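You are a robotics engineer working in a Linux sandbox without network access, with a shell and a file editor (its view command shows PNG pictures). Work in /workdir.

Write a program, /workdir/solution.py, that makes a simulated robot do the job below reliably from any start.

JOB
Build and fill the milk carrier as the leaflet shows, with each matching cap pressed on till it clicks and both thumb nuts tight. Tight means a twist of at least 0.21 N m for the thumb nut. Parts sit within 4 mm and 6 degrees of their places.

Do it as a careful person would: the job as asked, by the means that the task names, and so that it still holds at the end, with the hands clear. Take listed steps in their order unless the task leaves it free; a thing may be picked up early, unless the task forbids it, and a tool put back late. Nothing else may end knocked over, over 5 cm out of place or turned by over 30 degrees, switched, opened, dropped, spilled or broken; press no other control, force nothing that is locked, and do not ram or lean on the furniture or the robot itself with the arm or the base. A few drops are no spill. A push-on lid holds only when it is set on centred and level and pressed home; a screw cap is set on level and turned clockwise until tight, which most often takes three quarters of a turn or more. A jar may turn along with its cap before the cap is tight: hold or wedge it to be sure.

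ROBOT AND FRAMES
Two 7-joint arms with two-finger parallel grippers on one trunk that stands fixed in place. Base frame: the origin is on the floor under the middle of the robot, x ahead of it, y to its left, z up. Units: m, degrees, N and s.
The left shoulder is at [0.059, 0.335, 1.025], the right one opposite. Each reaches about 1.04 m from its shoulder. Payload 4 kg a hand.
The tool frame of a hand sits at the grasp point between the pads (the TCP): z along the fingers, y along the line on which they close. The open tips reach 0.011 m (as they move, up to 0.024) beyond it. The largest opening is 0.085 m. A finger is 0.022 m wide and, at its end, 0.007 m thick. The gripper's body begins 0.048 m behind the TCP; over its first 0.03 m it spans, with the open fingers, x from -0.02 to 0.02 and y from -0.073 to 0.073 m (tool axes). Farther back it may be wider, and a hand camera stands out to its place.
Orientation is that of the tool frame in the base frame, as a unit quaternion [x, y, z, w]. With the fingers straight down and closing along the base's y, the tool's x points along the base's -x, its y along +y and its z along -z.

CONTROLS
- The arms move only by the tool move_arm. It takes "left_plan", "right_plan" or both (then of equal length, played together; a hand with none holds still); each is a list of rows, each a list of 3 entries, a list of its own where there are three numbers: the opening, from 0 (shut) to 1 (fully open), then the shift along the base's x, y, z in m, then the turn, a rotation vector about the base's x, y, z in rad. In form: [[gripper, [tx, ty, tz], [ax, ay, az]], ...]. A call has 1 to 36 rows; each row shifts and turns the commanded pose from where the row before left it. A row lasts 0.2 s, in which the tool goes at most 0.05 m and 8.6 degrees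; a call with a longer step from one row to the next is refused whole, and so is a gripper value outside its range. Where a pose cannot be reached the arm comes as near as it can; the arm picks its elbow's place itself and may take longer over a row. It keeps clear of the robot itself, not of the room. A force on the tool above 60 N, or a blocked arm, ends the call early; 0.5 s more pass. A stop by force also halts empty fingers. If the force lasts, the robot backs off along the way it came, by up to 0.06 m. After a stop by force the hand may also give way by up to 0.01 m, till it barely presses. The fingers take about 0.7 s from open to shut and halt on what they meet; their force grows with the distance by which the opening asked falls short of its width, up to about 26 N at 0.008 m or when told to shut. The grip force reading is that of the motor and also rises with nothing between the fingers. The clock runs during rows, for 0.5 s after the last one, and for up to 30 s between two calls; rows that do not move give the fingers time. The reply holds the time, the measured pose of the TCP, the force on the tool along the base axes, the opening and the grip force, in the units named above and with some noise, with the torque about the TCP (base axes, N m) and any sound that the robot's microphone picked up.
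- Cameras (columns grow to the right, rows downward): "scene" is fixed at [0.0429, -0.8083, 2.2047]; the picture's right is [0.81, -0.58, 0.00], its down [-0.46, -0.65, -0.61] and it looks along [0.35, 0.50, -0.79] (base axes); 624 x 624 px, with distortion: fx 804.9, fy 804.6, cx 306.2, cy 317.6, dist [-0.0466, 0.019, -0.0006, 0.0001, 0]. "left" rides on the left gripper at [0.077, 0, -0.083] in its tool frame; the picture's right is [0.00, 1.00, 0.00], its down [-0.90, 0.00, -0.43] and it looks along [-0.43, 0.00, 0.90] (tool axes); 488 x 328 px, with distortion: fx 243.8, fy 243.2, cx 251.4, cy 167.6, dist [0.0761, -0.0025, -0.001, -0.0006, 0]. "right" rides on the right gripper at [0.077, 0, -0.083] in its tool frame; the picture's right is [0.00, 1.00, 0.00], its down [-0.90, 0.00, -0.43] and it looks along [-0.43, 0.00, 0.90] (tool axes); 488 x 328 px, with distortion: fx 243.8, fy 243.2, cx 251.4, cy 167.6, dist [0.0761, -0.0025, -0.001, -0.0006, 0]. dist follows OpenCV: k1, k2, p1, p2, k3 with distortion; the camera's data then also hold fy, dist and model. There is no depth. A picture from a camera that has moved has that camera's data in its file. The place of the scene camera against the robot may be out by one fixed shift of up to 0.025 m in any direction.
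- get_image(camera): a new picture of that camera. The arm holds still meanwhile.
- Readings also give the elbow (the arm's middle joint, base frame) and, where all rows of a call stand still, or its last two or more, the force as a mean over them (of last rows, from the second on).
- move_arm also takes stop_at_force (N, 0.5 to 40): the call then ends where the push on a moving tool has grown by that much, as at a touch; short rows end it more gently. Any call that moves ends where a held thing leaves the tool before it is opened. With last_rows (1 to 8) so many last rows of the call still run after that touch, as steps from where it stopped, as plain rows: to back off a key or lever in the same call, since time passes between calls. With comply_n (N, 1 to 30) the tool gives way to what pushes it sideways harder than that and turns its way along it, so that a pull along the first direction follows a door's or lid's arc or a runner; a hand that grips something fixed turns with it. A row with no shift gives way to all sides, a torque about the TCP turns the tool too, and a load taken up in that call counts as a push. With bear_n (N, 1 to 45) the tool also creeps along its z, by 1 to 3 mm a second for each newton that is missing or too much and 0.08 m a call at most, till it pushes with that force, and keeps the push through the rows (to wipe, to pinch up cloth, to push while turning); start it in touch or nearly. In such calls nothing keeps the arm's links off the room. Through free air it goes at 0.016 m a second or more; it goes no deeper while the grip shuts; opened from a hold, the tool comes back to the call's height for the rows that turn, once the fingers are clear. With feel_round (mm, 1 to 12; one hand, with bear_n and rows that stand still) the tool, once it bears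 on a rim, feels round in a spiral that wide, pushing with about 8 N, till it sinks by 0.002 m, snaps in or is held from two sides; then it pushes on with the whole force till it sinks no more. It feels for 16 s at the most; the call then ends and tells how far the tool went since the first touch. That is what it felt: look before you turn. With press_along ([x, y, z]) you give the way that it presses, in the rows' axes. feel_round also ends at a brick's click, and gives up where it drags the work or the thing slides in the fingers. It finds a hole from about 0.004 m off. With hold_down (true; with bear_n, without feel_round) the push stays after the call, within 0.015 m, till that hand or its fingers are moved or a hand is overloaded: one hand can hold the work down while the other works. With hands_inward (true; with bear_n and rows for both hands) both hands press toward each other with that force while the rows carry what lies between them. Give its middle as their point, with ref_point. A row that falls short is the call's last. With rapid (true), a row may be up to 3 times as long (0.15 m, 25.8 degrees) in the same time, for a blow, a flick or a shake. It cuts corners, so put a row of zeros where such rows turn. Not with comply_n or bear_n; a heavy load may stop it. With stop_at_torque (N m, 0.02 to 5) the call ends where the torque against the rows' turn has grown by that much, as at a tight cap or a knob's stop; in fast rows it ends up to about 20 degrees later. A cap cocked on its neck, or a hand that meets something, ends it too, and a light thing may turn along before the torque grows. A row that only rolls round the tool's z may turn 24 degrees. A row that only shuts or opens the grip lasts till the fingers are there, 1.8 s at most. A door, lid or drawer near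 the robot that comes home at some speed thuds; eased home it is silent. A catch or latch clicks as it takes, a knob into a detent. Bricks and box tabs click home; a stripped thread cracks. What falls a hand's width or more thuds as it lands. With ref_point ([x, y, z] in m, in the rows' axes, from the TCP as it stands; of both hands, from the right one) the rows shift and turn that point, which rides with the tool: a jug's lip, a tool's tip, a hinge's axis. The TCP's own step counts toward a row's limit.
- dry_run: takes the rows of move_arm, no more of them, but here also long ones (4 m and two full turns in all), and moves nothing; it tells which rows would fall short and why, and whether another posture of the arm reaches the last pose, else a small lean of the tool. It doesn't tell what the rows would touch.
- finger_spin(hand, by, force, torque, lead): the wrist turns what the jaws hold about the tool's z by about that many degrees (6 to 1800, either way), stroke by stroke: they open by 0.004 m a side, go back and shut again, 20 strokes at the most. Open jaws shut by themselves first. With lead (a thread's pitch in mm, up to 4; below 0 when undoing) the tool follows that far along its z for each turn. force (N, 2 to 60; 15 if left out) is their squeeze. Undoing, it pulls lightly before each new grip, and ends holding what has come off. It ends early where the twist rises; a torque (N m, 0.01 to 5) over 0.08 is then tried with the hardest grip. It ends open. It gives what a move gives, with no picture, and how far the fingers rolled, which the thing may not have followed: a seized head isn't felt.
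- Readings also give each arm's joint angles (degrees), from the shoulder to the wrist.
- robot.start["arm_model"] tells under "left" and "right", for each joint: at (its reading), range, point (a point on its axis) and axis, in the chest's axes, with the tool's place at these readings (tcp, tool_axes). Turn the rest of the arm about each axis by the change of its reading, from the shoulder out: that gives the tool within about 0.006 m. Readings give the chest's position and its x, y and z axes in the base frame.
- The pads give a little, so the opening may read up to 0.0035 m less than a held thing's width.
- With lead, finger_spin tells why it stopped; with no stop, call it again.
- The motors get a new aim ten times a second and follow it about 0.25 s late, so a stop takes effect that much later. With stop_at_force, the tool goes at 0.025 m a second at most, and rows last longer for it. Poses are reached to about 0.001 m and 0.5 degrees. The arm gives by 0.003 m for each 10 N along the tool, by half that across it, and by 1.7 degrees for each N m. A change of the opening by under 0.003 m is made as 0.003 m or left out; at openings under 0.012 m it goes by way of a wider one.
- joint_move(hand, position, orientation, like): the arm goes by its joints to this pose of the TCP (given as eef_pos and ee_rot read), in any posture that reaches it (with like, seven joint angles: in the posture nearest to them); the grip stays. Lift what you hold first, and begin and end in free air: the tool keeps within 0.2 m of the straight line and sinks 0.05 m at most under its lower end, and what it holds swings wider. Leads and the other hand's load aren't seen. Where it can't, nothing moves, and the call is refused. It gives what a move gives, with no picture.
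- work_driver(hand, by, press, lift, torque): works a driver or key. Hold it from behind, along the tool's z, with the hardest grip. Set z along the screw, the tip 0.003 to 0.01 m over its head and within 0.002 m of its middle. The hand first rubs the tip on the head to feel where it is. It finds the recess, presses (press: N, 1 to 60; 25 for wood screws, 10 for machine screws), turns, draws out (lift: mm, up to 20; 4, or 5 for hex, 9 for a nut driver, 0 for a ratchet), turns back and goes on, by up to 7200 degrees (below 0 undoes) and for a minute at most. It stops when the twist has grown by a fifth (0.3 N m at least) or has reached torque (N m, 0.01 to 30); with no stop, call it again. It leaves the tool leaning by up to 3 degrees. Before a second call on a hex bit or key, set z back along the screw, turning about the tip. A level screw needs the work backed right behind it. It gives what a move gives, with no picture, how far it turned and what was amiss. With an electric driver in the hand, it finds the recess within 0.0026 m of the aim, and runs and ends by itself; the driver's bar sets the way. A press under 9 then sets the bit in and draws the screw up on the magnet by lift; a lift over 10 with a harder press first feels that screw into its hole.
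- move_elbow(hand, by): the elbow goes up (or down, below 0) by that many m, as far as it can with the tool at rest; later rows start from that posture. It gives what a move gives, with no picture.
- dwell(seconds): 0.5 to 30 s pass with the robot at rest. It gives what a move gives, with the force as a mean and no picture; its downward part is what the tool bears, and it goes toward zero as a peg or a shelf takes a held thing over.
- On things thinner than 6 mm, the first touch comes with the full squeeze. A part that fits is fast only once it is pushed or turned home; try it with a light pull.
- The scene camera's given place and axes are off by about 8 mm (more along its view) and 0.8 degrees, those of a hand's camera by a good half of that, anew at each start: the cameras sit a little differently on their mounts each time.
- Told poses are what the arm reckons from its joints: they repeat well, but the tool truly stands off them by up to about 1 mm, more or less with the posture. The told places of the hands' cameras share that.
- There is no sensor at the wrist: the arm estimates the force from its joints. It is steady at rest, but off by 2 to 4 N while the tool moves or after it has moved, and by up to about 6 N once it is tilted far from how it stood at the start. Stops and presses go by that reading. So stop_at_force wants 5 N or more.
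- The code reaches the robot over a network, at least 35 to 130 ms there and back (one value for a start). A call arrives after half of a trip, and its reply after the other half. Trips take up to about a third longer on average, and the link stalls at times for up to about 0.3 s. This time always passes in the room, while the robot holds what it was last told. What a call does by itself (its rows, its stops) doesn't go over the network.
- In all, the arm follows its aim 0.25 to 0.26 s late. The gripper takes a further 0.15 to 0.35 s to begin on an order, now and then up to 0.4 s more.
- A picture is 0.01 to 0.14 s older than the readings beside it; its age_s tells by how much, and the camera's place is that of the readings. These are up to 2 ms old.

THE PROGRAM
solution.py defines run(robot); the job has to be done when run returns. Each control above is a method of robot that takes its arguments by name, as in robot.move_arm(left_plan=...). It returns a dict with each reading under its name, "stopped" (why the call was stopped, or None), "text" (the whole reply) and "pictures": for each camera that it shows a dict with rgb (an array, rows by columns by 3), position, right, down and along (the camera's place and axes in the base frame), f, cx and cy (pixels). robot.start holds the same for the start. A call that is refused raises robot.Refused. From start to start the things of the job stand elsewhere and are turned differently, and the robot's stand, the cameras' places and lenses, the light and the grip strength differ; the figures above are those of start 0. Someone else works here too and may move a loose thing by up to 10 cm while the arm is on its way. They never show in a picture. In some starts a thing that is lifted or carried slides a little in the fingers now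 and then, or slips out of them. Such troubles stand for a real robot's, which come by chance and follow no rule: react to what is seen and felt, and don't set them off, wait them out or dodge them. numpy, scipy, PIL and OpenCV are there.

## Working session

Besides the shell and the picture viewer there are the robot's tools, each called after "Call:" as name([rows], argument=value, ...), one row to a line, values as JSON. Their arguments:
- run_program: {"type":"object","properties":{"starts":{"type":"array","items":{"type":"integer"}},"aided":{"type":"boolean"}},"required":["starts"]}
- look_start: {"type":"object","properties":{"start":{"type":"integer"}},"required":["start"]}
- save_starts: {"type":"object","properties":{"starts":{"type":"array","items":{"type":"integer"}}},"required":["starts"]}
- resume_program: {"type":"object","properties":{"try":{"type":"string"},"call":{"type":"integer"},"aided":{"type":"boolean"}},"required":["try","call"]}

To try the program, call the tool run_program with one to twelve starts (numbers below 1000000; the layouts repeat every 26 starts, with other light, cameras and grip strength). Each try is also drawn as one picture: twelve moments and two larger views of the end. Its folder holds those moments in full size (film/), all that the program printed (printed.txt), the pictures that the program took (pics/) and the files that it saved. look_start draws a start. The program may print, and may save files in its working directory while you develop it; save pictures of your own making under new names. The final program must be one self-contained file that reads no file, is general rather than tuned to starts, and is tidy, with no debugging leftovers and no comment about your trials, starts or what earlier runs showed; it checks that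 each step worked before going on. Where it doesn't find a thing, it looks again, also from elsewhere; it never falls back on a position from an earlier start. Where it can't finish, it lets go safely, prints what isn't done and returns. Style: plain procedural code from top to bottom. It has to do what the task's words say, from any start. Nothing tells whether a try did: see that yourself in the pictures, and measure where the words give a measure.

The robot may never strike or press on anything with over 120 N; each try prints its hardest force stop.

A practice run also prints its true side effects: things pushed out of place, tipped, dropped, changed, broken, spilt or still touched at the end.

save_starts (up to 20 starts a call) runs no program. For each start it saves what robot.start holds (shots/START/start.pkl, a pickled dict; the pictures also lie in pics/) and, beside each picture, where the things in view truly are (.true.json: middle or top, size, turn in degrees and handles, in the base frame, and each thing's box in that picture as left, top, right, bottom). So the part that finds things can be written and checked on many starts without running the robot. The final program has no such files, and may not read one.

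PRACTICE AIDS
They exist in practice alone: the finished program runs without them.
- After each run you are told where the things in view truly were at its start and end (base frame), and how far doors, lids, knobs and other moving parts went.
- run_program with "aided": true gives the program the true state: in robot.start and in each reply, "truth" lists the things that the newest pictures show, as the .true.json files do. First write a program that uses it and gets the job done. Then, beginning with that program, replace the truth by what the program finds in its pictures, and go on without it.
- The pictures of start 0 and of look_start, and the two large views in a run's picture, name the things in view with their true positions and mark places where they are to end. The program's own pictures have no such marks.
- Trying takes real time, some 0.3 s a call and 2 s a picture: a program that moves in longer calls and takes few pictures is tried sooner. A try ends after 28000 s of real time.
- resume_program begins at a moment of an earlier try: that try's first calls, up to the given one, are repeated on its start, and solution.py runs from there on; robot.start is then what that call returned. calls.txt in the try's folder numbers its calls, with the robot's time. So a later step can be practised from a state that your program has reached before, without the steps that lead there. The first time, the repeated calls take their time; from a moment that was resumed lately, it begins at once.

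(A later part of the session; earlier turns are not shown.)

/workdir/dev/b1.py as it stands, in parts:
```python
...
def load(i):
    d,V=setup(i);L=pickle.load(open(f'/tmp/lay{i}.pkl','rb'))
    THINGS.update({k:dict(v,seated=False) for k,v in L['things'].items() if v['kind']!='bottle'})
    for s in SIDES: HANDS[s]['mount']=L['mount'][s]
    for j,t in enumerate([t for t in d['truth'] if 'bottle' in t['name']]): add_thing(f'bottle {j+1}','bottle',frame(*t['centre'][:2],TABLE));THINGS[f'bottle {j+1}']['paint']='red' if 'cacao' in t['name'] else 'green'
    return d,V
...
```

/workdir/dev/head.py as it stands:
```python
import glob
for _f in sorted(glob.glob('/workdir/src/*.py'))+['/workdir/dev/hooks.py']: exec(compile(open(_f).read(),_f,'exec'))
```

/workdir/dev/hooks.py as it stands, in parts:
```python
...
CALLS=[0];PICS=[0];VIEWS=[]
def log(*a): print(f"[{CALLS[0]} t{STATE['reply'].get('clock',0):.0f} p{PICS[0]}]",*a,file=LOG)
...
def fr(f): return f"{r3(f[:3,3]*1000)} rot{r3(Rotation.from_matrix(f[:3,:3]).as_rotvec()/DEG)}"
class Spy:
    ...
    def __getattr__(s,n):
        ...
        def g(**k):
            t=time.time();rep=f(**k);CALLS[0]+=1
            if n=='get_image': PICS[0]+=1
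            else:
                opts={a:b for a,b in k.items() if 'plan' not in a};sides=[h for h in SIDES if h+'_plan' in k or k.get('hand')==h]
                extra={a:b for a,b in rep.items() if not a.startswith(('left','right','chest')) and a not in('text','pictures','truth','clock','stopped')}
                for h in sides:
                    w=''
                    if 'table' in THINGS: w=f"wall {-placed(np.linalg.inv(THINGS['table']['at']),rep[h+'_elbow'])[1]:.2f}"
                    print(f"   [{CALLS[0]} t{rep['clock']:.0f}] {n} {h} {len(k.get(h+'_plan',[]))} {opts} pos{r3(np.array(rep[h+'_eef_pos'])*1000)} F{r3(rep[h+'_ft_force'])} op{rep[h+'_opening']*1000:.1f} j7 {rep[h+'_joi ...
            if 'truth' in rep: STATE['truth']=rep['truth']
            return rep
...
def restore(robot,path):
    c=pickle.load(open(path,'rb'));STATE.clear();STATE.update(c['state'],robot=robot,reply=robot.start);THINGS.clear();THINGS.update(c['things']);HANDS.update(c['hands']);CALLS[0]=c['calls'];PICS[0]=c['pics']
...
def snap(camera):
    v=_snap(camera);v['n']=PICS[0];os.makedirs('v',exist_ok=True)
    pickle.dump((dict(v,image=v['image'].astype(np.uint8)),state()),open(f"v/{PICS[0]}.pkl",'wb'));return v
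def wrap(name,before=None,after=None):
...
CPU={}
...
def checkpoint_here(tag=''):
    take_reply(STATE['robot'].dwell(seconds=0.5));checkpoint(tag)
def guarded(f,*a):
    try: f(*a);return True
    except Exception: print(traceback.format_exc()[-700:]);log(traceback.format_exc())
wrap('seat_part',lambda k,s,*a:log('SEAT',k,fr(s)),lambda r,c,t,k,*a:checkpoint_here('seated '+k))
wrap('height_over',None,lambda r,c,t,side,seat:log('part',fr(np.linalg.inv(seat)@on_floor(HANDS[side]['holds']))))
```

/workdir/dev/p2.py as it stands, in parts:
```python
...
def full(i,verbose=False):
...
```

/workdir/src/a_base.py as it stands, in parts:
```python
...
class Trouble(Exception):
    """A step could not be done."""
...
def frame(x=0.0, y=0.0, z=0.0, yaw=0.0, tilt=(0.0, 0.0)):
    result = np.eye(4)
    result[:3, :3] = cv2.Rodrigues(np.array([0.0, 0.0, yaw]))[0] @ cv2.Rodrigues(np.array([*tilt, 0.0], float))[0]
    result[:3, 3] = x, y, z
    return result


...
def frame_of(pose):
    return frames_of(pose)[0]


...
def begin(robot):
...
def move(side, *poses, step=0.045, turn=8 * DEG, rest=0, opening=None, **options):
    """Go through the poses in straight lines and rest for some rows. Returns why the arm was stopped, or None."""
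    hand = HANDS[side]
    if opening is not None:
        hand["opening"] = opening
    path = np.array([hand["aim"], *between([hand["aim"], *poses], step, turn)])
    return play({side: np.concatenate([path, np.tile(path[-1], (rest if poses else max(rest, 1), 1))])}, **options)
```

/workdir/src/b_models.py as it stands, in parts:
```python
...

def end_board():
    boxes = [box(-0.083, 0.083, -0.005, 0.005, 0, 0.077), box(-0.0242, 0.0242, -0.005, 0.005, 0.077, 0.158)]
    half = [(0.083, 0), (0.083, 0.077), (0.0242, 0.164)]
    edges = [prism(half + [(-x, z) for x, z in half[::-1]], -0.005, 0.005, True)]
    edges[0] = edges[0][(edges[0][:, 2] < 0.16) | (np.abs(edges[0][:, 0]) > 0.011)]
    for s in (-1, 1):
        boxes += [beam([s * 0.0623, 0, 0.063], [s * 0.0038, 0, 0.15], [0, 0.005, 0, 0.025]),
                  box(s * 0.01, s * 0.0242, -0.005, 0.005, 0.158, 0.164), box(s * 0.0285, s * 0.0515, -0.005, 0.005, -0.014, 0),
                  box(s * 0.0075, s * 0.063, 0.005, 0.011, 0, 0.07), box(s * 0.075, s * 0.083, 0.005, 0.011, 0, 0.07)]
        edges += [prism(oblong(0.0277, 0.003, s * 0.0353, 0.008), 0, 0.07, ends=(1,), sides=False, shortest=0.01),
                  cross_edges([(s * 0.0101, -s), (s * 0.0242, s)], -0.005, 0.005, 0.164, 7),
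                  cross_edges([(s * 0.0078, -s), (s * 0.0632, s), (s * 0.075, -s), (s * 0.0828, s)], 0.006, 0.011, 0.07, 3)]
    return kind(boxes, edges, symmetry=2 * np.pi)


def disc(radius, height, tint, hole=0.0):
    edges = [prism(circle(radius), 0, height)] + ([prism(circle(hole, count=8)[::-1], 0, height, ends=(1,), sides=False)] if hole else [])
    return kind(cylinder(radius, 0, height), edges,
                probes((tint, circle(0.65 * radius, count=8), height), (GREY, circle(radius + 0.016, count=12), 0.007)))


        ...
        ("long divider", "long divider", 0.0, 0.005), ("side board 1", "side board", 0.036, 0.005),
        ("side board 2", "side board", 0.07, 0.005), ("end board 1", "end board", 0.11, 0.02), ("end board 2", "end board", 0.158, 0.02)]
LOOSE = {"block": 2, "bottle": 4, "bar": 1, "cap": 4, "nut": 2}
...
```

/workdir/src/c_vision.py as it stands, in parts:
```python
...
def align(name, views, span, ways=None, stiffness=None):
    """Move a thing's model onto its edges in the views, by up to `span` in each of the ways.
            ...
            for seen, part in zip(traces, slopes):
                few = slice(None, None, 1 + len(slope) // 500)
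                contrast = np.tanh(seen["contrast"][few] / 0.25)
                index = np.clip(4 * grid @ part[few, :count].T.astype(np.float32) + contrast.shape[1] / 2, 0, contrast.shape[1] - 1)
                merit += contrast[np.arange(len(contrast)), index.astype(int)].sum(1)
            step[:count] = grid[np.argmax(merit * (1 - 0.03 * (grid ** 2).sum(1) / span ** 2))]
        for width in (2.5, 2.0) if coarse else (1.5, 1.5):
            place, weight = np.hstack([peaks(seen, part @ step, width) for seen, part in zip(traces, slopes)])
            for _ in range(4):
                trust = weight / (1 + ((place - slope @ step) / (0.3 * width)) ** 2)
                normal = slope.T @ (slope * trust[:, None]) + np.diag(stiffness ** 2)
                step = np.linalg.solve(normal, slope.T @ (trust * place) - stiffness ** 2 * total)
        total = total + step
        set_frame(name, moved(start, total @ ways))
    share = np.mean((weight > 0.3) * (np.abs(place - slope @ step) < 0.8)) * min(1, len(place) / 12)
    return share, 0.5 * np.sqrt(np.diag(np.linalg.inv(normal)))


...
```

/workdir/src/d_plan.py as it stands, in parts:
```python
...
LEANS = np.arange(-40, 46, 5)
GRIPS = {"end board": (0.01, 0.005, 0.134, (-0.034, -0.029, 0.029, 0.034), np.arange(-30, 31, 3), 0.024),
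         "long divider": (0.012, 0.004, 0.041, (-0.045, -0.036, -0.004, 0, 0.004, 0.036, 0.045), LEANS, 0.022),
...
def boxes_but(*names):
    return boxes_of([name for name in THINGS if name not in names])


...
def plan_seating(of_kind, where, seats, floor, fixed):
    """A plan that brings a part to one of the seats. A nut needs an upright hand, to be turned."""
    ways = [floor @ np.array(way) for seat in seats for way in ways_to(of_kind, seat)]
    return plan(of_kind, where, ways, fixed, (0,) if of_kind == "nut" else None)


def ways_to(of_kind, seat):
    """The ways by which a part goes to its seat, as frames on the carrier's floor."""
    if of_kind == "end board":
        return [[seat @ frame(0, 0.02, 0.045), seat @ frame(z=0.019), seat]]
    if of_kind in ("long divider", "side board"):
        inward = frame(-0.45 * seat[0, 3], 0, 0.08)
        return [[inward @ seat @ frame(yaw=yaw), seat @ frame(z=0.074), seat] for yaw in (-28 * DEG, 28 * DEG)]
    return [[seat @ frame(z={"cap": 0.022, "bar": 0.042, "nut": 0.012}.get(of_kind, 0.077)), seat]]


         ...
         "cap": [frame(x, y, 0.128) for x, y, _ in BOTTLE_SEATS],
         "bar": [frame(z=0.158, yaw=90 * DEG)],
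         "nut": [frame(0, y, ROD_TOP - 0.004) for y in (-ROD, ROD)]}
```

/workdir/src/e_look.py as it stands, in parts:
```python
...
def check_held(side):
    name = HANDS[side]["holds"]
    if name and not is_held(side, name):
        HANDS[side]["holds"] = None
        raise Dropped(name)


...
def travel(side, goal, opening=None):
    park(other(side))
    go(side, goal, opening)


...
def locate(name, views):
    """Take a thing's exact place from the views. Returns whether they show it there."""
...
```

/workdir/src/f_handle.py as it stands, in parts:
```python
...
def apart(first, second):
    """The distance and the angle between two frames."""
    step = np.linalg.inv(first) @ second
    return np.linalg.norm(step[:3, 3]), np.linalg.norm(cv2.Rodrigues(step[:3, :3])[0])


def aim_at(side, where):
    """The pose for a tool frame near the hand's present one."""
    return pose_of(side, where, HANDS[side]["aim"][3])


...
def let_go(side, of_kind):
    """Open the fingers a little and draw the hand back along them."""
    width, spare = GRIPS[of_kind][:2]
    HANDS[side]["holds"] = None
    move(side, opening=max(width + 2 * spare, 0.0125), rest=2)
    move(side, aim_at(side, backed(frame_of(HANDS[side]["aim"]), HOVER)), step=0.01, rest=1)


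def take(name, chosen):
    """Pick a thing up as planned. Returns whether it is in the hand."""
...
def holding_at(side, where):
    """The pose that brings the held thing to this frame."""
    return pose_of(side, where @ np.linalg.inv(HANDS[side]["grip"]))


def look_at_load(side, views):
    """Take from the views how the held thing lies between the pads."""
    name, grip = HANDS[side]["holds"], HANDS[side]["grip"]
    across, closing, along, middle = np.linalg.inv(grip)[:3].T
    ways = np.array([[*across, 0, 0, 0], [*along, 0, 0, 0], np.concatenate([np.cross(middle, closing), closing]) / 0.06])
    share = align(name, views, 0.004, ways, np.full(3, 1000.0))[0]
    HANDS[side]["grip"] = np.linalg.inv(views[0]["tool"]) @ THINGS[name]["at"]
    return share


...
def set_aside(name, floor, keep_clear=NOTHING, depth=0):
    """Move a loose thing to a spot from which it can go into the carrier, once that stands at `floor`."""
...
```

```bash
cd /workdir; cat > src/g_build.py <<'E'


# ---------------------------------------------------------------- building

TAPS = [(0, 0), (0, 0.8), (0, -0.8), (1.3, 0), (-1.3, 0), (0, 1.6), (0, -1.6), (1.3, 0.8), (-1.3, -0.8), (1.3, -0.8), (-1.3, 0.8),
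        (2.6, 0), (-2.6, 0), (0, 2.4), (0, -2.4)]


def held_at(side):
    return THINGS[HANDS[side]["holds"]]["at"]


def steer(side, where):
    """Bring the held part to this frame, going by the arm's readings."""
    for _ in range(5):
        now = held_at(side)
        shift, turn = where[:3, 3] - now[:3, 3], apart(now, where)[1]
        if np.linalg.norm(shift * [1, 1, 0.3]) < 0.00035 and turn < 0.45 * DEG:
            return
        step = where @ np.linalg.inv(now) if turn > 0.3 * DEG else frame(*shift)
        if move(side, aim_at(side, step @ frame_of(HANDS[side]["aim"])), step=0.004, turn=3 * DEG, rest=1, stop_at_force=8):
            return


def line_up(side, where):
    """Hold the part at this frame on the carrier, going by what the camera sees of both."""
    views = [snap(side)]
    look_at_load(side, views)
    if not locate("floor", views):
        raise Trouble("the carrier is not where it was")
    steer(side, THINGS["floor"]["at"] @ where)


def height_over(side, seat):
    return (np.linalg.inv(THINGS["floor"]["at"] @ seat) @ held_at(side))[2, 3]


def lower(side, seat, height, force=8):
    """Lower the held part to this height over its seat. Returns the height that it came to."""
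    move(side, HANDS[side]["aim"] - UP * (height_over(side, seat) - height), step=0.003, rest=2, stop_at_force=force)
    check_held(side)
    return height_over(side, seat)


def tap_in(side, seat, goal):
    """Lower the held part to a height over its seat, and feel for the way by light taps where it catches."""
    caught, tap = lower(side, seat, goal - 0.001), 0
    while caught > goal + 0.0015:
        if tap == len(TAPS):
            return False
        move(side, HANDS[side]["aim"] + 0.003 * UP, step=0.003)
        steer(side, THINGS["floor"]["at"] @ seat @ frame(*np.array(TAPS[tap]) / 1000, caught + 0.002))
        height = lower(side, seat, goal - 0.001, 8 if tap else 14)
        caught, tap = (height, 0) if height < caught - 0.0025 else (caught, tap + 1)
    return True


def insert(side, way):
    """Lead the held part along its way and push it home. Returns whether it got there."""
    seat = way[-1]
    travel(side, holding_at(side, THINGS["floor"]["at"] @ way[0]))
    line_up(side, way[0])
    for where in way[1:-1]:
        move(side, holding_at(side, THINGS["floor"]["at"] @ where), step=0.004, turn=3 * DEG, stop_at_force=8)
        line_up(side, where)
    if THINGS[HANDS[side]["holds"]]["kind"] == "short divider":
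        if not tap_in(side, seat, 0.034):
            return False
        line_up(side, seat @ frame(z=0.033))
    if not tap_in(side, seat, 0.0):
        return False
    lower(side, seat, -0.004, 10)
    return True


def seat_part(of_kind, seat, paint=None):
    """Bring a part of this kind, and of this colour, to its seat on the carrier."""
    for _ in range(8):
        names = [name for name, thing in THINGS.items() if thing["kind"] == of_kind and not thing["seated"] and thing.get("paint") == paint]
        floor = THINGS["floor"]["at"]
        options = [(plan_seating(of_kind, THINGS[name]["at"], [seat], floor, boxes_but(name)), name) for name in names]
        chosen, name = max(options, key=lambda option: option[0]["merit"] if option[0] else -np.inf)
        if not chosen:
            if of_kind not in LOOSE:
                break
            set_aside(name, floor)
        elif take(name, chosen):
            side, way = chosen["side"], np.linalg.inv(floor) @ chosen["way"]
            if not insert(side, way):
                break
            let_go(side, of_kind)
            THINGS[name].update(seated=True, at=THINGS["floor"]["at"] @ way[-1])
            views = [snap(side)]
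            locate("floor", views)
            locate(name, views)
            return
    raise Trouble(f"the {of_kind} could not be seated")


def build_boards():
    for of_kind in ("end board", "long divider", "side board", "short divider", "block"):
        for seat in SEATS[of_kind]:
            seat_part(of_kind, seat)
    for x, y, paint in BOTTLE_SEATS:
        seat_part("bottle", frame(x, y), paint)
E
python - <<'E'
p='/workdir/src/f_handle.py';s=open(p).read()
s=s.replace('''    share = align(name, views, 0.004, ways, np.full(3, 1000.0))[0]
    HANDS[side]["grip"] = np.linalg.inv(views[0]["tool"]) @ THINGS[name]["at"]
    return share
''','''    share = align(name, views, 0.004, ways, np.full(3, 1000.0))[0]
    THINGS[name]["at"] = views[0]["tool"] @ grip
    return share
''')
open(p,'w').write(s)
p='/workdir/dev/hooks.py';s=open(p).read()
s=s.replace("""wrap('height_over',None,lambda r,c,t,side,seat:log('part',fr(np.linalg.inv(seat)@on_floor(HANDS[side]['holds']))))""",
"""wrap('lower',None,lambda r,c,t,side,seat,*a:log('part',fr(np.linalg.inv(THINGS['floor']['at']@seat)@held_at(side))))
wrap('steer',None,lambda r,c,t,side,w:log('steered',fr(np.linalg.inv(w)@held_at(side))))""")
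s=s.replace("""{rep['stopped'] or ''} {extra or ''}""","""{(rep['stopped'] or '')[:75]} {({a:b for a,b in extra.items() if not a.startswith('stopped')}) or ''}""")
open(p,'w').write(s)
E
cat > solution.py <<'E'
exec(open('/workdir/dev/head.py').read())
def run(robot):
    robot=Spy(robot);begin(robot)
    guarded(survey) and (checkpoint_here('survey') or guarded(make_room)) and (checkpoint_here('room') or guarded(build_boards))
    print(CALLS,PICS,round(time.process_time()),CPU)
E
```

```text
(no output)
```

Call:
run_program(starts=[0,8], aided=true)

```text
start 0: the program ran to its end; ended at 337 s after 195 calls; force stops 0; side effects: carry end1 is still touched; picture: runs/018_start0/film.png
truly, at the start (base frame, m): carrier floor middle [0.697, 0.019, 0.844], turned -92.0 degrees; end board middle [0.756, 0.425, 0.835], turned -91.0 degrees; side board middle [0.753, 0.334, 0.78], turned -1.0 degrees; short divider middle [0.751, 0.228, 0.775], turned -91.0 degrees; freezer block middle [0.607, -0.35, 0.792], turned 117.0 degrees; end board middle [0.754, 0.377, 0.835], turned -91.0 degrees; side board middle [0.752, 0.3, 0.78], turned -1.0 degrees; short divider middle [0.75, 0.196, 0.775], turned -91.0 degrees; freezer block middle [0.765, -0.275, 0.792], turned -89.0 degrees; long divider middle [0.751, 0.264, 0.775], turned -1.0 degrees; handle bar middle [0.826, 0.037, 0.748], turned -89.0 degrees; plain milk bottle middle [0.693, -0.352, 0.81], turned 51.0 degrees; cacao milk bottle middle [0.706, -0.207, 0.81], turned 111.0 degrees; cacao milk bottle middle [0.617, -0.241, 0.81], turned 54.0 degrees; plain milk bottle middle [0.804, -0.158, 0.81], turned -90.0 degrees; thumb nut middle [0.549, -0.106, 0.748], turned -88.0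 degrees
truly, at the end (base frame, m): carrier floor middle [0.604, 0.024, 0.844], turned -86.0 degrees; end board middle [0.756, 0.425, 0.835], turned -91.0 degrees; side board middle [0.753, 0.334, 0.78], turned -1.0 degrees; short divider middle [0.751, 0.228, 0.775], turned -91.0 degrees; freezer block middle [0.607, -0.35, 0.792], turned 117.0 degrees; end board middle [0.61, -0.065, 0.833], turned -86.0 degrees; side board middle [0.752, 0.3, 0.78], turned -1.0 degrees; short divider middle [0.75, 0.196, 0.775], turned -91.0 degrees; freezer block middle [0.765, -0.275, 0.792], turned -89.0 degrees; long divider middle [0.751, 0.264, 0.775], turned -1.0 degrees; handle bar middle [0.826, 0.037, 0.748], turned -89.0 degrees; plain milk bottle middle [0.693, -0.352, 0.81], turned 51.0 degrees; cacao milk bottle middle [0.706, -0.207, 0.81], turned 111.0 degrees; cacao milk bottle middle [0.617, -0.241, 0.81], turned 54.0 degrees; plain milk bottle middle [0.804, -0.158, 0.81], turned -90.0 degrees; thumb nut middle [0.523, -0.299, 0.748], turned -118.0 degrees
Traceback (most recent call last):
  File "/workdir/dev/hooks.py", line 79, in guarded
    try: f(*a);return True
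         ~^^^^
  File "/workdir/src/g_build.py", line 103, in build_boards
    seat_part(of_kind, seat)
    ~~~~~~~~~^^^^^^^^^^^^^^^
  File "/workdir/dev/hooks.py", line 51, in g
    r=f(*a,**k)
  File "/workdir/src/g_build.py", line 97, in seat_part
    raise Trouble(f"the {of_kind} could not be seated")
<run_path>.Trouble: the end board could not be seated

[195] [31] 72 {'plan': 13.697943003999988}

start 8: the program ran to its end; ended at 200 s after 138 calls; force stops 0; side effects: carry end1 is still touched; picture: runs/018_start8/film.png
truly, at the start (base frame, m): carrier floor middle [0.405, -0.589, 0.844], turned -135.0 degrees; end board middle [0.706, -0.318, 0.835], turned -137.0 degrees; side board middle [0.639, -0.38, 0.78], turned -47.0 degrees; short divider middle [0.561, -0.451, 0.775], turned -137.0 degrees; freezer block middle [0.111, -0.663, 0.792], turned -4.0 degrees; end board middle [0.671, -0.351, 0.835], turned -137.0 degrees; side board middle [0.614, -0.403, 0.78], turned -47.0 degrees; short divider middle [0.537, -0.473, 0.775], turned -137.0 degrees; freezer block middle [0.193, -0.558, 0.792], turned 149.0 degrees; long divider middle [0.587, -0.427, 0.775], turned -47.0 degrees; handle bar middle [0.426, -0.784, 0.748], turned 44.0 degrees; plain milk bottle middle [0.072, -0.873, 0.81], turned -10.0 degrees; cacao milk bottle middle [0.038, -0.745, 0.81], turned -135.0 degrees; cacao milk bottle middle [0.27, -0.758, 0.81], turned -137.0 degrees; plain milk bottle middle [0.272, -0.932, 0.81], turned 118.0 degrees; thumb nut middle [0.358, -0.413, 0.748], turned -123.0 degrees
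truly, at the end (base frame, m): carrier floor middle [0.405, -0.589, 0.844], turned -135.0 degrees; end board middle [0.706, -0.318, 0.835], turned -137.0 degrees; side board middle [0.639, -0.38, 0.78], turned -47.0 degrees; short divider middle [0.561, -0.451, 0.775], turned -137.0 degrees; freezer block middle [0.111, -0.663, 0.792], turned -4.0 degrees; end board middle [0.342, -0.651, 0.833], turned -135.0 degrees; side board middle [0.614, -0.403, 0.78], turned -47.0 degrees; short divider middle [0.537, -0.473, 0.775], turned -137.0 degrees; freezer block middle [0.193, -0.558, 0.792], turned 149.0 degrees; long divider middle [0.587, -0.427, 0.775], turned -47.0 degrees; handle bar middle [0.426, -0.784, 0.748], turned 44.0 degrees; plain milk bottle middle [0.072, -0.873, 0.81], turned -10.0 degrees; cacao milk bottle middle [0.038, -0.745, 0.81], turned -135.0 degrees; cacao milk bottle middle [0.27, -0.758, 0.81], turned -137.0 degrees; plain milk bottle middle [0.272, -0.932, 0.81], turned 118.0 degrees; thumb nut middle [0.358, -0.413, 0.748], turned -123.0 degrees
Traceback (most recent call last):
  File "/workdir/dev/hooks.py", line 79, in guarded
    try: f(*a);return True
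         ~^^^^
  File "/workdir/src/g_build.py", line 103, in build_boards
    seat_part(of_kind, seat)
    ~~~~~~~~~^^^^^^^^^^^^^^^
  File "/workdir/dev/hooks.py", line 51, in g
    r=f(*a,**k)
  File "/workdir/src/g_build.py", line 97, in seat_part
    raise Trouble(f"the {of_kind} could not be seated")
<run_path>.Trouble: the end board could not be seated

[138] [15] 37 {'plan': 7.813278101999995}
```

```bash
cd /workdir; for s in 0 8; do echo == $s; awk '/SEAT/{p=1} p' runs/018_start$s/log.txt | grep -v "^   \[.*\] move_arm .* {} " | sed 's/move_arm //; s/stop_at_force/saf/; s/ez1.*wall ...../ /; s/(.* hand): the force.*//' | cut -c1-150 | head -34; done
```

```text
== 0
[85 t208 p28] SEAT end board [0.0, -91.0, 0.0] rot[0.0, 0.0, 0.0]
[85 t208 p28] TAKE end board 1 left 22.3 grip [-31.6, 0.0, 158.7] rot[179.8, 0.0, 9.4] to [610.9, -67.1, 756.0] rot[0.0, 0.0, 3.9]
[88 t215 p29] align end board 1 [29] 0.003 share 0.79 sig [0.07, 0.06, 0.1] d [0.3, -0.5, 0.0] rot[0.0, 0.0, 0.5]
   [89 t218] left 10 {'saf': 8} pos[723.0, 374.2, 918.5] F[-0.3, 1.0, 1.0] op20.0 j7 2.7   
   [91 t221] left 5 {'saf': 20} pos[723.0, 374.5, 943.4] F[-0.6, 1.6, -3.5] op9.9 j7 2.9   
[91 t221 p29] took True
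[93 t228 p30] align end board 1 [30] 0.004 share 0.79 sig [0.11, 0.21, 0.09] d [-0.2, 0.0, -0.3] rot[-0.0, -0.1, -0.0]
[93 t228 p30] align floor [30] 0.003 share 1.00 sig [0.07, 0.07, 0.13] d [-0.3, 0.1, 0.0] rot[0.0, 0.0, -0.1]
   [94 t230] left 2 {'saf': 8} pos[577.6, -49.4, 959.9] F[-0.3, 0.0, -1.7] op9.9 j7 -45.4   
   [95 t231] left 2 {'saf': 8} pos[576.8, -49.0, 959.3] F[-0.8, 0.1, -2.7] op9.9 j7 -45.4   
   [96 t232] left 2 {'saf': 8} pos[577.5, -49.4, 959.6] F[-1.4, 0.4, -2.6] op9.9 j7 -45.4   
[96 t232 p30] steered [0.3, -0.1, -0.1] rot[0.0, -0.0, 0.2]
   [97 t234] left 9 {'saf': 8} pos[578.6, -69.4, 933.7] F[-1.2, 0.6, -1.7] op9.9 j7 -46.8   
[98 t234 p31] align end board 1 [31] 0.004 share 0.74 sig [0.12, 0.23, 0.1] d [-0.0, 0.0, -0.3] rot[-0.0, -0.4, -0.0]
[98 t234 p31] align floor [31] 0.003 share 1.00 sig [0.06, 0.06, 0.11] d [-0.0, -0.4, 0.0] rot[0.0, 0.0, -0.1]
   [99 t235] left 2 {'saf': 8} pos[578.7, -69.3, 934.1] F[-1.1, 0.7, -1.8] op9.9 j7 -46.7   
   [100 t236] left 2 {'saf': 8} pos[578.0, -70.1, 933.3] F[-0.2, -0.2, -1.7] op9.9 j7 -46.3   
   [101 t237] left 2 {'saf': 8} pos[578.6, -69.2, 933.7] F[-0.1, -0.2, -1.5] op9.9 j7 -46.2   
[101 t237 p31] steered [-0.0, 0.3, -0.1] rot[0.1, 0.1, -0.3]
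   [102 t240] left 9 {'saf': 8} pos[578.6, -69.0, 916.5] F[-1.5, 0.9, 3.6] op9.9 j7 -46.5   
[102 t240 p31] part [-0.0, 0.5, 1.7] rot[0.1, 0.1, -0.3]
   [104 t242] left 2 {'saf': 8} pos[578.4, -68.9, 919.2] F[-0.3, 0.4, -1.9] op9.9 j7 -46.5   
   [105 t242] left 2 {'saf': 8} pos[578.9, -70.1, 917.9] F[-0.4, 1.8, -1.4] op9.9 j7 -46.6   
   [106 t244] left 2 {'saf': 8} pos[578.2, -69.4, 918.5] F[0.6, 1.2, -2.3] op9.9 j7 -46.6   
[106 t244 p31] steered [-0.1, 0.1, 0.1] rot[0.0, -0.0, -0.3]
   [107 t245] left 4 {'saf': 14} pos[578.4, -69.6, 916.5] F[-0.6, 2.0, 2.6] op9.9 j7 -46.6   
[107 t245 p31] part [0.1, -0.1, 1.8] rot[0.0, -0.0, -0.3]
   [109 t247] left 2 {'saf': 8} pos[578.3, -68.5, 919.4] F[0.5, 0.3, -2.8] op9.9 j7 -46.4   
   [110 t248] left 2 {'saf': 8} pos[578.3, -68.9, 918.2] F[0.4, 0.6, -2.6] op9.9 j7 -46.5   
   [111 t249] left 2 {'saf': 8} pos[578.7, -68.5, 917.7] F[-0.2, 0.3, -3.4] op9.9 j7 -46.5   
   [112 t250] left 2 {'saf': 8} pos[578.4, -68.1, 919.1] F[0.4, -0.2, -3.1] op9.9 j7 -46.5   
   [113 t251] left 2 {'saf': 8} pos[578.4, -68.1, 918.1] F[0.4, 0.1, -3.4] op9.9 j7 -46.5   
[113 t251 p31] steered [0.5, 0.6, -0.3] rot[0.0, -0.1, -0.1]
   [114 t252] left 4 {'saf': 8} pos[578.5, -68.6, 916.7] F[-1.0, 0.2, 1.7] op9.9 j7 -46.6   
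== 8
[28 t72 p12] SEAT end board [0.0, -91.0, 0.0] rot[0.0, 0.0, 0.0]
[28 t72 p12] TAKE end board 1 right 22.2 grip [-31.6, 0.0, 158.7] rot[179.8, 0.0, 9.4] to [340.8, -653.2, 756.0] rot[0.0, 0.0, -45.0]
[30 t78 p13] align end board 1 [13] 0.003 share 0.78 sig [0.07, 0.05, 0.1] d [-0.1, -0.2, 0.0] rot[0.0, 0.0, -0.0]
   [31 t81] right 10 {'saf': 8} pos[646.7, -329.3, 918.4] F[-2.5, -1.9, -1.1] op20.1 j7 -54.5   
   [33 t84] right 5 {'saf': 20} pos[647.0, -329.6, 942.5] F[-2.0, -1.9, -3.1] op9.9 j7 -53.9   
[33 t84 p13] took True
[35 t91 p14] align end board 1 [14] 0.004 share 0.93 sig [0.09, 0.18, 0.08] d [-0.9, -0.0, -0.2] rot[-0.0, 0.5, 0.0]
[35 t91 p14] align floor [14] 0.003 share 1.00 sig [0.06, 0.07, 0.12] d [0.0, 0.1, -0.0] rot[0.0, 0.0, 0.0]
   [36 t93] right 2 {'saf': 8} pos[332.8, -616.7, 959.3] F[-1.9, -1.8, -2.3] op9.9 j7 3.1   
   [37 t94] right 2 {'saf': 8} pos[331.5, -615.8, 959.8] F[-2.2, -2.2, -2.6] op9.9 j7 3.2   
   [38 t95] right 2 {'saf': 8} pos[332.0, -616.9, 959.9] F[-2.4, -2.0, -3.0] op9.9 j7 3.3   
   [39 t96] right 2 {'saf': 8} pos[332.0, -616.9, 959.9] F[-2.3, -1.8, -2.9] op9.9 j7 3.3   
   [40 t97] right 2 {'saf': 8} pos[333.0, -616.8, 959.4] F[-2.2, -2.0, -2.9] op9.9 j7 3.1   
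[40 t97 p14] steered [0.8, 0.4, -0.3] rot[0.1, -0.1, -0.1]
   [41 t99] right 9 {'saf': 8} pos[318.3, -630.4, 933.6] F[-2.5, -1.3, -1.2] op9.9 j7 7.1   
[42 t99 p15] align end board 1 [15] 0.004 share 0.93 sig [0.1, 0.18, 0.08] d [-0.9, -0.0, -0.2] rot[-0.0, 0.5, 0.0]
[42 t99 p15] align floor [15] 0.003 share 1.00 sig [0.06, 0.06, 0.11] d [-0.3, 0.2, -0.0] rot[0.0, 0.0, 0.0]
[42 t99 p15] steered [0.2, 0.2, -0.1] rot[0.1, -0.0, -0.2]
   [43 t101] right 9 {'saf': 8} pos[318.6, -630.8, 927.5] F[-2.2, -1.4, -3.3] op9.9 j7 7.2  stopped in row 5 
[43 t101 p15] part [0.1, -0.1, 12.7] rot[0.1, 0.2, -0.1]
   [45 t103] right 2 {'saf': 8} pos[318.8, -630.7, 929.1] F[-1.3, -1.7, -3.0] op9.9 j7 7.2   
   [46 t104] right 2 {'saf': 8} pos[317.5, -629.9, 929.9] F[-1.6, -1.8, -2.9] op9.9 j7 7.3   
   [47 t105] right 2 {'saf': 8} pos[317.7, -630.1, 928.8] F[-1.8, -1.8, -2.8] op9.9 j7 7.3   
   [48 t106] right 2 {'saf': 8} pos[318.0, -631.0, 929.2] F[-2.2, -1.7, -2.9] op9.9 j7 7.4   
   [49 t107] right 2 {'saf': 8} pos[317.7, -630.2, 929.8] F[-1.5, -1.5, -2.9] op9.9 j7 7.3   
[49 t107 p15] steered [-0.2, -0.3, 0.4] rot[0.0, -0.1, -0.1]
   [50 t109] right 8 {'saf': 14} pos[318.8, -630.1, 916.6] F[-2.6, -1.8, 5.3] op9.9 j7 7.1   
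[50 t109 p15] part [0.6, 0.2, 2.0] rot[-0.1, -0.1, -0.1]
   [52 t111] right 2 {'saf': 8} pos[318.0, -629.6, 918.0] F[-1.2, -2.3, -2.5] op9.9 j7 7.2   
   [53 t112] right 2 {'saf': 8} pos[318.4, -630.5, 918.4] F[-1.4, -1.6, -2.3] op9.9 j7 7.3   
[53 t112 p15] steered [0.2, -0.2, -0.3] rot[-0.0, 0.0, -0.1]
   [54 t113] right 4 {'saf': 14} pos[318.1, -630.9, 916.7] F[-2.5, -0.6, 3.4] op9.9 j7 7.5   
[54 t113 p15] part [0.3, -0.6, 2.0] rot[-0.0, 0.0, -0.1]
   [56 t115] right 2 {'saf': 8} pos[319.1, -629.6, 918.8] F[-2.1, -1.2, -2.4] op9.9 j7 6.8   
```

```bash
cd /workdir; python - <<'E'
import json,pickle
for t in json.load(open('shots/0/pics/000_scene.true.json'))['things']: print({k:v for k,v in t.items() if k!='box'})
E
grep " part " runs/018_start0/log.txt | cut -d' ' -f7 | tr '\n' ' ';  grep " part " runs/018_start8/log.txt | cut -d' ' -f7 | tr '\n' ' '
```

```text
{'name': 'carrier floor', 'centre': [0.697, 0.019, 0.844], 'size': [0.248, 0.176, 0.209], 'yaw': -92.0, 'tilt': 0, 'foot_top_z': [0.74, 0.949]}
{'name': 'end board', 'centre': [0.756, 0.425, 0.835], 'size': [0.016, 0.166, 0.178], 'yaw': -91.0, 'tilt': 0, 'foot_top_z': [0.746, 0.924]}
{'name': 'side board', 'centre': [0.753, 0.334, 0.78], 'size': [0.171, 0.008, 0.07], 'yaw': -1.0, 'tilt': 0, 'foot_top_z': [0.745, 0.815]}
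{'name': 'short divider', 'centre': [0.751, 0.228, 0.775], 'size': [0.006, 0.128, 0.06], 'yaw': -91.0, 'tilt': 0, 'foot_top_z': [0.745, 0.805]}
{'name': 'freezer block', 'centre': [0.607, -0.35, 0.792], 'size': [0.026, 0.054, 0.104], 'yaw': 117.0, 'tilt': 0, 'foot_top_z': [0.74, 0.844]}
{'name': 'end board', 'centre': [0.754, 0.377, 0.835], 'size': [0.016, 0.166, 0.178], 'yaw': -91.0, 'tilt': 0, 'foot_top_z': [0.746, 0.924]}
{'name': 'side board', 'centre': [0.752, 0.3, 0.78], 'size': [0.171, 0.008, 0.07], 'yaw': -1.0, 'tilt': 0, 'foot_top_z': [0.745, 0.815]}
{'name': 'short divider', 'centre': [0.75, 0.196, 0.775], 'size': [0.006, 0.128, 0.06], 'yaw': -91.0, 'tilt': 0, 'foot_top_z': [0.745, 0.805]}
{'name': 'freezer block', 'centre': [0.765, -0.275, 0.792], 'size': [0.026, 0.054, 0.104], 'yaw': -89.0, 'tilt': 0, 'foot_top_z': [0.74, 0.844]}
{'name': 'long divider', 'centre': [0.751, 0.264, 0.775], 'size': [0.171, 0.012, 0.06], 'yaw': -1.0, 'tilt': 0, 'foot_top_z': [0.745, 0.805]}
{'name': 'handle bar', 'centre': [0.826, 0.037, 0.748], 'size': [0.24, 0.017, 0.016], 'yaw': -89.0, 'tilt': 0, 'foot_top_z': [0.74, 0.756]}
{'name': 'plain milk bottle', 'centre': [0.693, -0.352, 0.81], 'size': [0.054, 0.054, 0.14], 'yaw': 51.0, 'tilt': 0, 'foot_top_z': [0.74, 0.88]}
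{'name': 'cacao milk bottle', 'centre': [0.706, -0.207, 0.81], 'size': [0.054, 0.054, 0.14], 'yaw': 111.0, 'tilt': 0, 'foot_top_z': [0.74, 0.88]}
{'name': 'cacao milk bottle', 'centre': [0.617, -0.241, 0.81], 'size': [0.054, 0.054, 0.14], 'yaw': 54.0, 'tilt': 0, 'foot_top_z': [0.74, 0.88]}
{'name': 'plain milk bottle', 'centre': [0.804, -0.158, 0.81], 'size': [0.054, 0.054, 0.14], 'yaw': -90.0, 'tilt': 0, 'foot_top_z': [0.74, 0.88]}
{'name': 'thumb nut', 'centre': [0.549, -0.106, 0.748], 'size': [0.028, 0.028, 0.016], 'yaw': -88.0, 'tilt': 0, 'foot_top_z': [0.74, 0.756]}
1.7] 1.8] 2.1] 1.8] 1.9] 1.8] 2.0] 2.1] 2.3] 2.0] 1.9] 2.4] 3.3] 2.9] 2.3] 2.1] 12.7] 2.0] 2.0] 2.1] 2.1] 2.4] 2.3] 2.5] 2.1] 2.9] 2.1] 3.1] 2.0] 4.5] 2.4] 2.7] 2.6] 
```

```bash
cd /workdir; for s in 0 8; do stat -c '%y %n' runs/018_start$s/v/1.pkl runs/018_start$s/v/12.pkl runs/018_start$s/log.txt runs/018_start$s/film.png; done
python - <<'E'
p='/workdir/src/b_models.py';s=open(p).read()
i=s.index('def end_board():');j=s.index('def disc(')
t=s[i:j].replace('0.077','0.079').replace('0.158','0.16').replace('0.164','0.166').replace('< 0.16)','< 0.162)').replace('-0.014','-0.012').replace('0.063]','0.065]').replace('0.15]','0.152]').replace('0, 0.07)','0, 0.071)').replace('0, 0.07,','0, 0.071,').replace('0.011, 0.07, 3','0.011, 0.071, 3')
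s=s[:i]+t+s[j:]
s=s.replace('0.11, 0.02)','0.11, 0.018)').replace('0.158, 0.02)','0.158, 0.018)')
open(p,'w').write(s);print(t)
p='/workdir/src/d_plan.py';s=open(p).read()
s=s.replace('0.005, 0.134,','0.005, 0.136,').replace('frame(0, 0.02, 0.045), seat @ frame(z=0.019)','frame(0, 0.02, 0.045), seat @ frame(z=0.017)').replace('frame(z=0.158, yaw','frame(z=0.16, yaw')
open(p,'w').write(s)
p='/workdir/src/g_build.py';s=open(p).read()
s=s.replace('''        if np.linalg.norm(shift * [1, 1, 0.3]) < 0.00035 and turn < 0.45 * DEG:
            return
        step = where @ np.linalg.inv(now) if turn > 0.3 * DEG else frame(*shift)
        if move(side, aim_at(side, step @ frame_of(HANDS[side]["aim"])), step=0.004, turn=3 * DEG, rest=1, stop_at_force=8):
            return
''','''        if np.linalg.norm(shift * [1, 1, 0.3]) < 0.00045 and turn < 0.45 * DEG:
            return
        aim, step = HANDS[side]["aim"], where @ np.linalg.inv(now) if turn > 0.3 * DEG else frame(*shift)
        share = 1.0 if np.linalg.norm(shift) > 0.002 else 0.6
        if move(side, aim + share * (aim_at(side, step @ frame_of(aim)) - aim), step=0.004, turn=3 * DEG, stop_at_force=8):
            return
''').replace('for _ in range(5):\n        now','for _ in range(4):\n        now')
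open(p,'w').write(s)
E
ls runs/018_start8/ck
cat > solution.py <<'E'
exec(open('/workdir/dev/head.py').read())
def run(robot):
    robot=Spy(robot);restore(robot,'/workdir/runs/018_start8/ck/28.pkl')
    for n in ('end board 1','end board 2'): THINGS[n]['at'][2,3]-=.002
    guarded(build_boards)
    print(CALLS,PICS,round(time.process_time()),CPU)
E
```

```text
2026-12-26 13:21:57.284190365 +0000 runs/018_start0/v/1.pkl
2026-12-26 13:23:14.992162793 +0000 runs/018_start0/v/12.pkl
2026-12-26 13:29:05.628162793 +0000 runs/018_start0/log.txt
1970-01-01 00:00:00.000000000 +0000 runs/018_start0/film.png
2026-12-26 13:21:54.276162793 +0000 runs/018_start8/v/1.pkl
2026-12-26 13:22:50.304820605 +0000 runs/018_start8/v/12.pkl
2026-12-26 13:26:20.960162793 +0000 runs/018_start8/log.txt
1970-01-01 00:00:00.000000000 +0000 runs/018_start8/film.png
def end_board():
    boxes = [box(-0.083, 0.083, -0.005, 0.005, 0, 0.079), box(-0.0242, 0.0242, -0.005, 0.005, 0.079, 0.16)]
    half = [(0.083, 0), (0.083, 0.079), (0.0242, 0.166)]
    edges = [prism(half + [(-x, z) for x, z in half[::-1]], -0.005, 0.005, True)]
    edges[0] = edges[0][(edges[0][:, 2] < 0.162) | (np.abs(edges[0][:, 0]) > 0.011)]
    for s in (-1, 1):
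        boxes += [beam([s * 0.0623, 0, 0.065], [s * 0.0038, 0, 0.152], [0, 0.005, 0, 0.025]),
                  box(s * 0.01, s * 0.0242, -0.005, 0.005, 0.16, 0.166), box(s * 0.0285, s * 0.0515, -0.005, 0.005, -0.012, 0),
                  box(s * 0.0075, s * 0.063, 0.005, 0.011, 0, 0.071), box(s * 0.075, s * 0.083, 0.005, 0.011, 0, 0.071)]
        edges += [prism(oblong(0.0277, 0.003, s * 0.0353, 0.008), 0, 0.071, ends=(1,), sides=False, shortest=0.01),
                  cross_edges([(s * 0.0101, -s), (s * 0.0242, s)], -0.005, 0.005, 0.166, 7),
                  cross_edges([(s * 0.0078, -s), (s * 0.0632, s), (s * 0.075, -s), (s * 0.0828, s)], 0.006, 0.011, 0.071, 3)]
    return kind(boxes, edges, symmetry=2 * np.pi)



27.pkl
28.pkl
```

Call:
resume_program(try="018_start8", call=28, aided=true)

```text
start 8: the program ran to its end; ended at 249 s after 137 calls; force stops 0; side effects: carry spine is still touched; picture: runs/019_start8/film.png
truly, at the start (base frame, m): carrier floor middle [0.405, -0.589, 0.844], turned -135.0 degrees; end board middle [0.706, -0.318, 0.835], turned -137.0 degrees; side board middle [0.639, -0.38, 0.78], turned -47.0 degrees; short divider middle [0.561, -0.451, 0.775], turned -137.0 degrees; freezer block middle [0.111, -0.663, 0.792], turned -4.0 degrees; end board middle [0.671, -0.351, 0.835], turned -137.0 degrees; side board middle [0.614, -0.403, 0.78], turned -47.0 degrees; short divider middle [0.537, -0.473, 0.775], turned -137.0 degrees; freezer block middle [0.193, -0.558, 0.792], turned 149.0 degrees; long divider middle [0.587, -0.427, 0.775], turned -47.0 degrees; handle bar middle [0.426, -0.784, 0.748], turned 44.0 degrees; plain milk bottle middle [0.072, -0.873, 0.81], turned -10.0 degrees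; cacao milk bottle middle [0.038, -0.745, 0.81], turned -135.0 degrees; cacao milk bottle middle [0.27, -0.758, 0.81], turned -137.0 degrees; plain milk bottle middle [0.272, -0.932, 0.81], turned 118.0 degrees; thumb nut middle [0.358, -0.413, 0.748], turned -123.0 degrees
truly, at the end (base frame, m): carrier floor middle [0.406, -0.59, 0.844], turned -135.0 degrees; end board middle [0.468, -0.527, 0.833], turned 46.0 degrees; side board middle [0.639, -0.38, 0.78], turned -47.0 degrees; short divider middle [0.561, -0.451, 0.775], turned -137.0 degrees; freezer block middle [0.111, -0.663, 0.792], turned -4.0 degrees; end board middle [0.344, -0.653, 0.833], turned -135.0 degrees; side board middle [0.614, -0.403, 0.78], turned -47.0 degrees; short divider middle [0.537, -0.473, 0.775], turned -137.0 degrees; freezer block middle [0.193, -0.558, 0.792], turned 149.0 degrees; long divider middle [0.407, -0.59, 0.787], turned 45.0 degrees; handle bar middle [0.426, -0.784, 0.748], turned 44.0 degrees; plain milk bottle middle [0.072, -0.873, 0.81], turned -10.0 degrees; cacao milk bottle middle [0.038, -0.745, 0.81], turned -135.0 degrees; cacao milk bottle middle [0.27, -0.758, 0.81], turned -137.0 degrees; plain milk bottle middle [0.272, -0.932, 0.81], turned 118.0 degrees; thumb nut middle [0.358, -0.413, 0.748], turned -123.0 degrees
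Traceback (most recent call last):
  File "/workdir/dev/hooks.py", line 79, in guarded
    try: f(*a);return True
         ~^^^^
  File "/workdir/src/g_build.py", line 104, in build_boards
    seat_part(of_kind, seat)
    ~~~~~~~~~^^^^^^^^^^^^^^^
  File "/workdir/dev/hooks.py", line 51, in g
    r=f(*a,**k)
  File "/workdir/src/g_build.py", line 98, in seat_part
    raise Trouble(f"the {of_kind} could not be seated")
<run_path>.Trouble: the long divider could not be seated

[165] [24] 9 {'plan': 3.207391995}
```

```bash
cd /workdir; cat > dev/lg.sh <<'E'
#!/bin/bash
# lg.sh RUN FROM TO [all]: compact log between calls
f=/workdir/runs/$1/log.txt
awk -v a=$2 -v b=$3 '{n=$1; gsub(/[^0-9]/,"",n); if ($0 ~ /^ *\[[0-9]+ t/) cur=n+0} cur>=a && cur<=b' $f | { if [ -z "$4" ]; then grep -v "^   \[" ; else cat; fi; } | sed 's/move_arm //; s/stop_at_force/saf/; s/ez1.*wall ...../ /; s/(.* hand): the force.*//; s/sig \[[^]]*\] //; s/, /,/g; s/-0\.0\b/0/g; s/\.0\b//g' | cut -c1-170
E
chmod +x dev/lg.sh; dev/lg.sh 019_start8 0 100
```

```text
[28 t72 p12] SEAT end board [0,-91,0] rot[0,0,0]
[28 t72 p12] TAKE end board 1 right 22.2 grip [-31.6,0,160.7] rot[179.8,0,9.4] to [340.8,-653.2,756] rot[0,0,-45]
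[30 t78 p13] align end board 1 [13] 0.003 share 0.89 d [0.7,-0.2,0] rot[0,0,0]
[33 t84 p13] took True
[35 t92 p14] align end board 1 [14] 0.004 share 0.87 d [-1.6,0,-0.2] rot[0,0.6,0]
[35 t92 p14] align floor [14] 0.003 share 1.00 d [-0.2,0.2,0] rot[0,0,0.1]
[39 t95 p14] steered [0.7,0.2,-0.1] rot[0,0,0]
[41 t98 p15] align end board 1 [15] 0.004 share 0.89 d [-1.5,0,-0.2] rot[0,0.5,0]
[41 t98 p15] align floor [15] 0.003 share 0.98 d [0.3,0.4,0] rot[0,0,0]
[42 t98 p15] steered [0.4,0.1,0.3] rot[-0.1,0.1,0]
[43 t101 p15] part [0.2,-0.3,0] rot[-0.1,0,0]
[44 t102 p15] part [0.6,-0.3,0] rot[0,-0.1,0]
[47 t105 p16] align floor [16] 0.003 share 0.87 d [-0.3,-0.4,0] rot[0,0,0.1]
[47 t105 p16] align end board 1 [16] 0.003 share 0.81 d [0.5,0.1,0] rot[0,0,-0.2]
[48 t107 p16] CHECKPOINT 48 seated end board
[48 t107 p16] SEAT end board [0,91,0] rot[0,0,180]
[48 t107 p16] TAKE end board 2 right 20.9 grip [-32.7,0,160.6] rot[0,-177,0] to [469.4,-524.2,756] rot[0,0,135.1]
[50 t114 p17] align end board 2 [17] 0.003 share 0.80 d [-0.2,0.1,0] rot[0,0,0.1]
[53 t120 p17] took True
[56 t130 p18] align end board 2 [18] 0.004 share 0.79 d [1,0,-0.3] rot[0,-0.2,0]
[56 t130 p18] align floor [18] 0.003 share 0.86 d [-0.5,-0.1,0] rot[0,0,0.2]
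[58 t132 p18] steered [-0.1,0.2,-0.3] rot[0,0,0.3]
[60 t134 p19] align end board 2 [19] 0.004 share 0.76 d [0.1,0,-0.1] rot[0,0,0]
[60 t134 p19] align floor [19] 0.003 share 0.79 d [0.6,-0.2,0] rot[0,0,-0.2]
[60 t134 p19] steered [-0.1,-0.2,0.7] rot[-0.1,0,-0.1]
[61 t137 p19] part [-0.3,0.2,-0.1] rot[0,0,0]
[62 t138 p19] part [-0.3,-0.3,-0.1] rot[0,0,0]
[65 t142 p20] align floor [20] 0.003 share 0.85 d [-0.2,-0.1,0] rot[0,0,0.2]
[65 t142 p20] align end board 2 [20] 0.003 share 0.83 d [0.1,-0.2,0] rot[0,0,-0.2]
[66 t143 p20] CHECKPOINT 66 seated end board
[66 t143 p20] SEAT long divider [0,0,0] rot[0,0,90]
[66 t143 p20] TAKE long divider right 20 grip [-4.2,0,65.7] rot[179.3,0,15.7] to [404.9,-588.9,756] rot[0,0,45.3]
[70 t149 p22] align long divider [22] 0.003 share 0.86 d [-0.1,-0.1,0] rot[0,0,-0.3]
[73 t155 p22] took True
[75 t162 p23] align long divider [23] 0.004 share 0.57 d [-2.4,0,-1] rot[0,0.9,0]
[75 t162 p23] align floor [23] 0.003 share 0.70 d [0.5,0.3,0] rot[0,0,-0.1]
[77 t164 p23] steered [-0.4,0.1,0.3] rot[-0.1,0.1,0.2]
[79 t166 p24] align long divider [24] 0.004 share 0.66 d [-1.8,0,-1.1] rot[0,0.8,0]
[79 t166 p24] align floor [24] 0.003 share 0.66 d [-0.7,0.1,0] rot[0,0,0.3]
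[81 t168 p24] steered [-0.2,0.3,0.1] rot[-0.2,-0.2,-0.1]
[82 t174 p24] part [0.1,-0.6,7.7] rot[-0.2,-0.5,0.1]
[84 t175 p24] steered [-0.1,0.2,0.5] rot[0,0,-0.1]
[85 t177 p24] part [0.4,-0.4,7.9] rot[0,-0.4,0]
[90 t181 p24] steered [0.2,-0.7,0.1] rot[0.1,0.1,-0.1]
[91 t182 p24] part [0.7,0.7,7.7] rot[0,-0.4,-0.4]
[96 t186 p24] steered [0.5,-0.1,0.5] rot[0.1,-0.3,0]
[97 t188 p24] part [0.5,-0.7,7.7] rot[0.1,-0.3,0]
```

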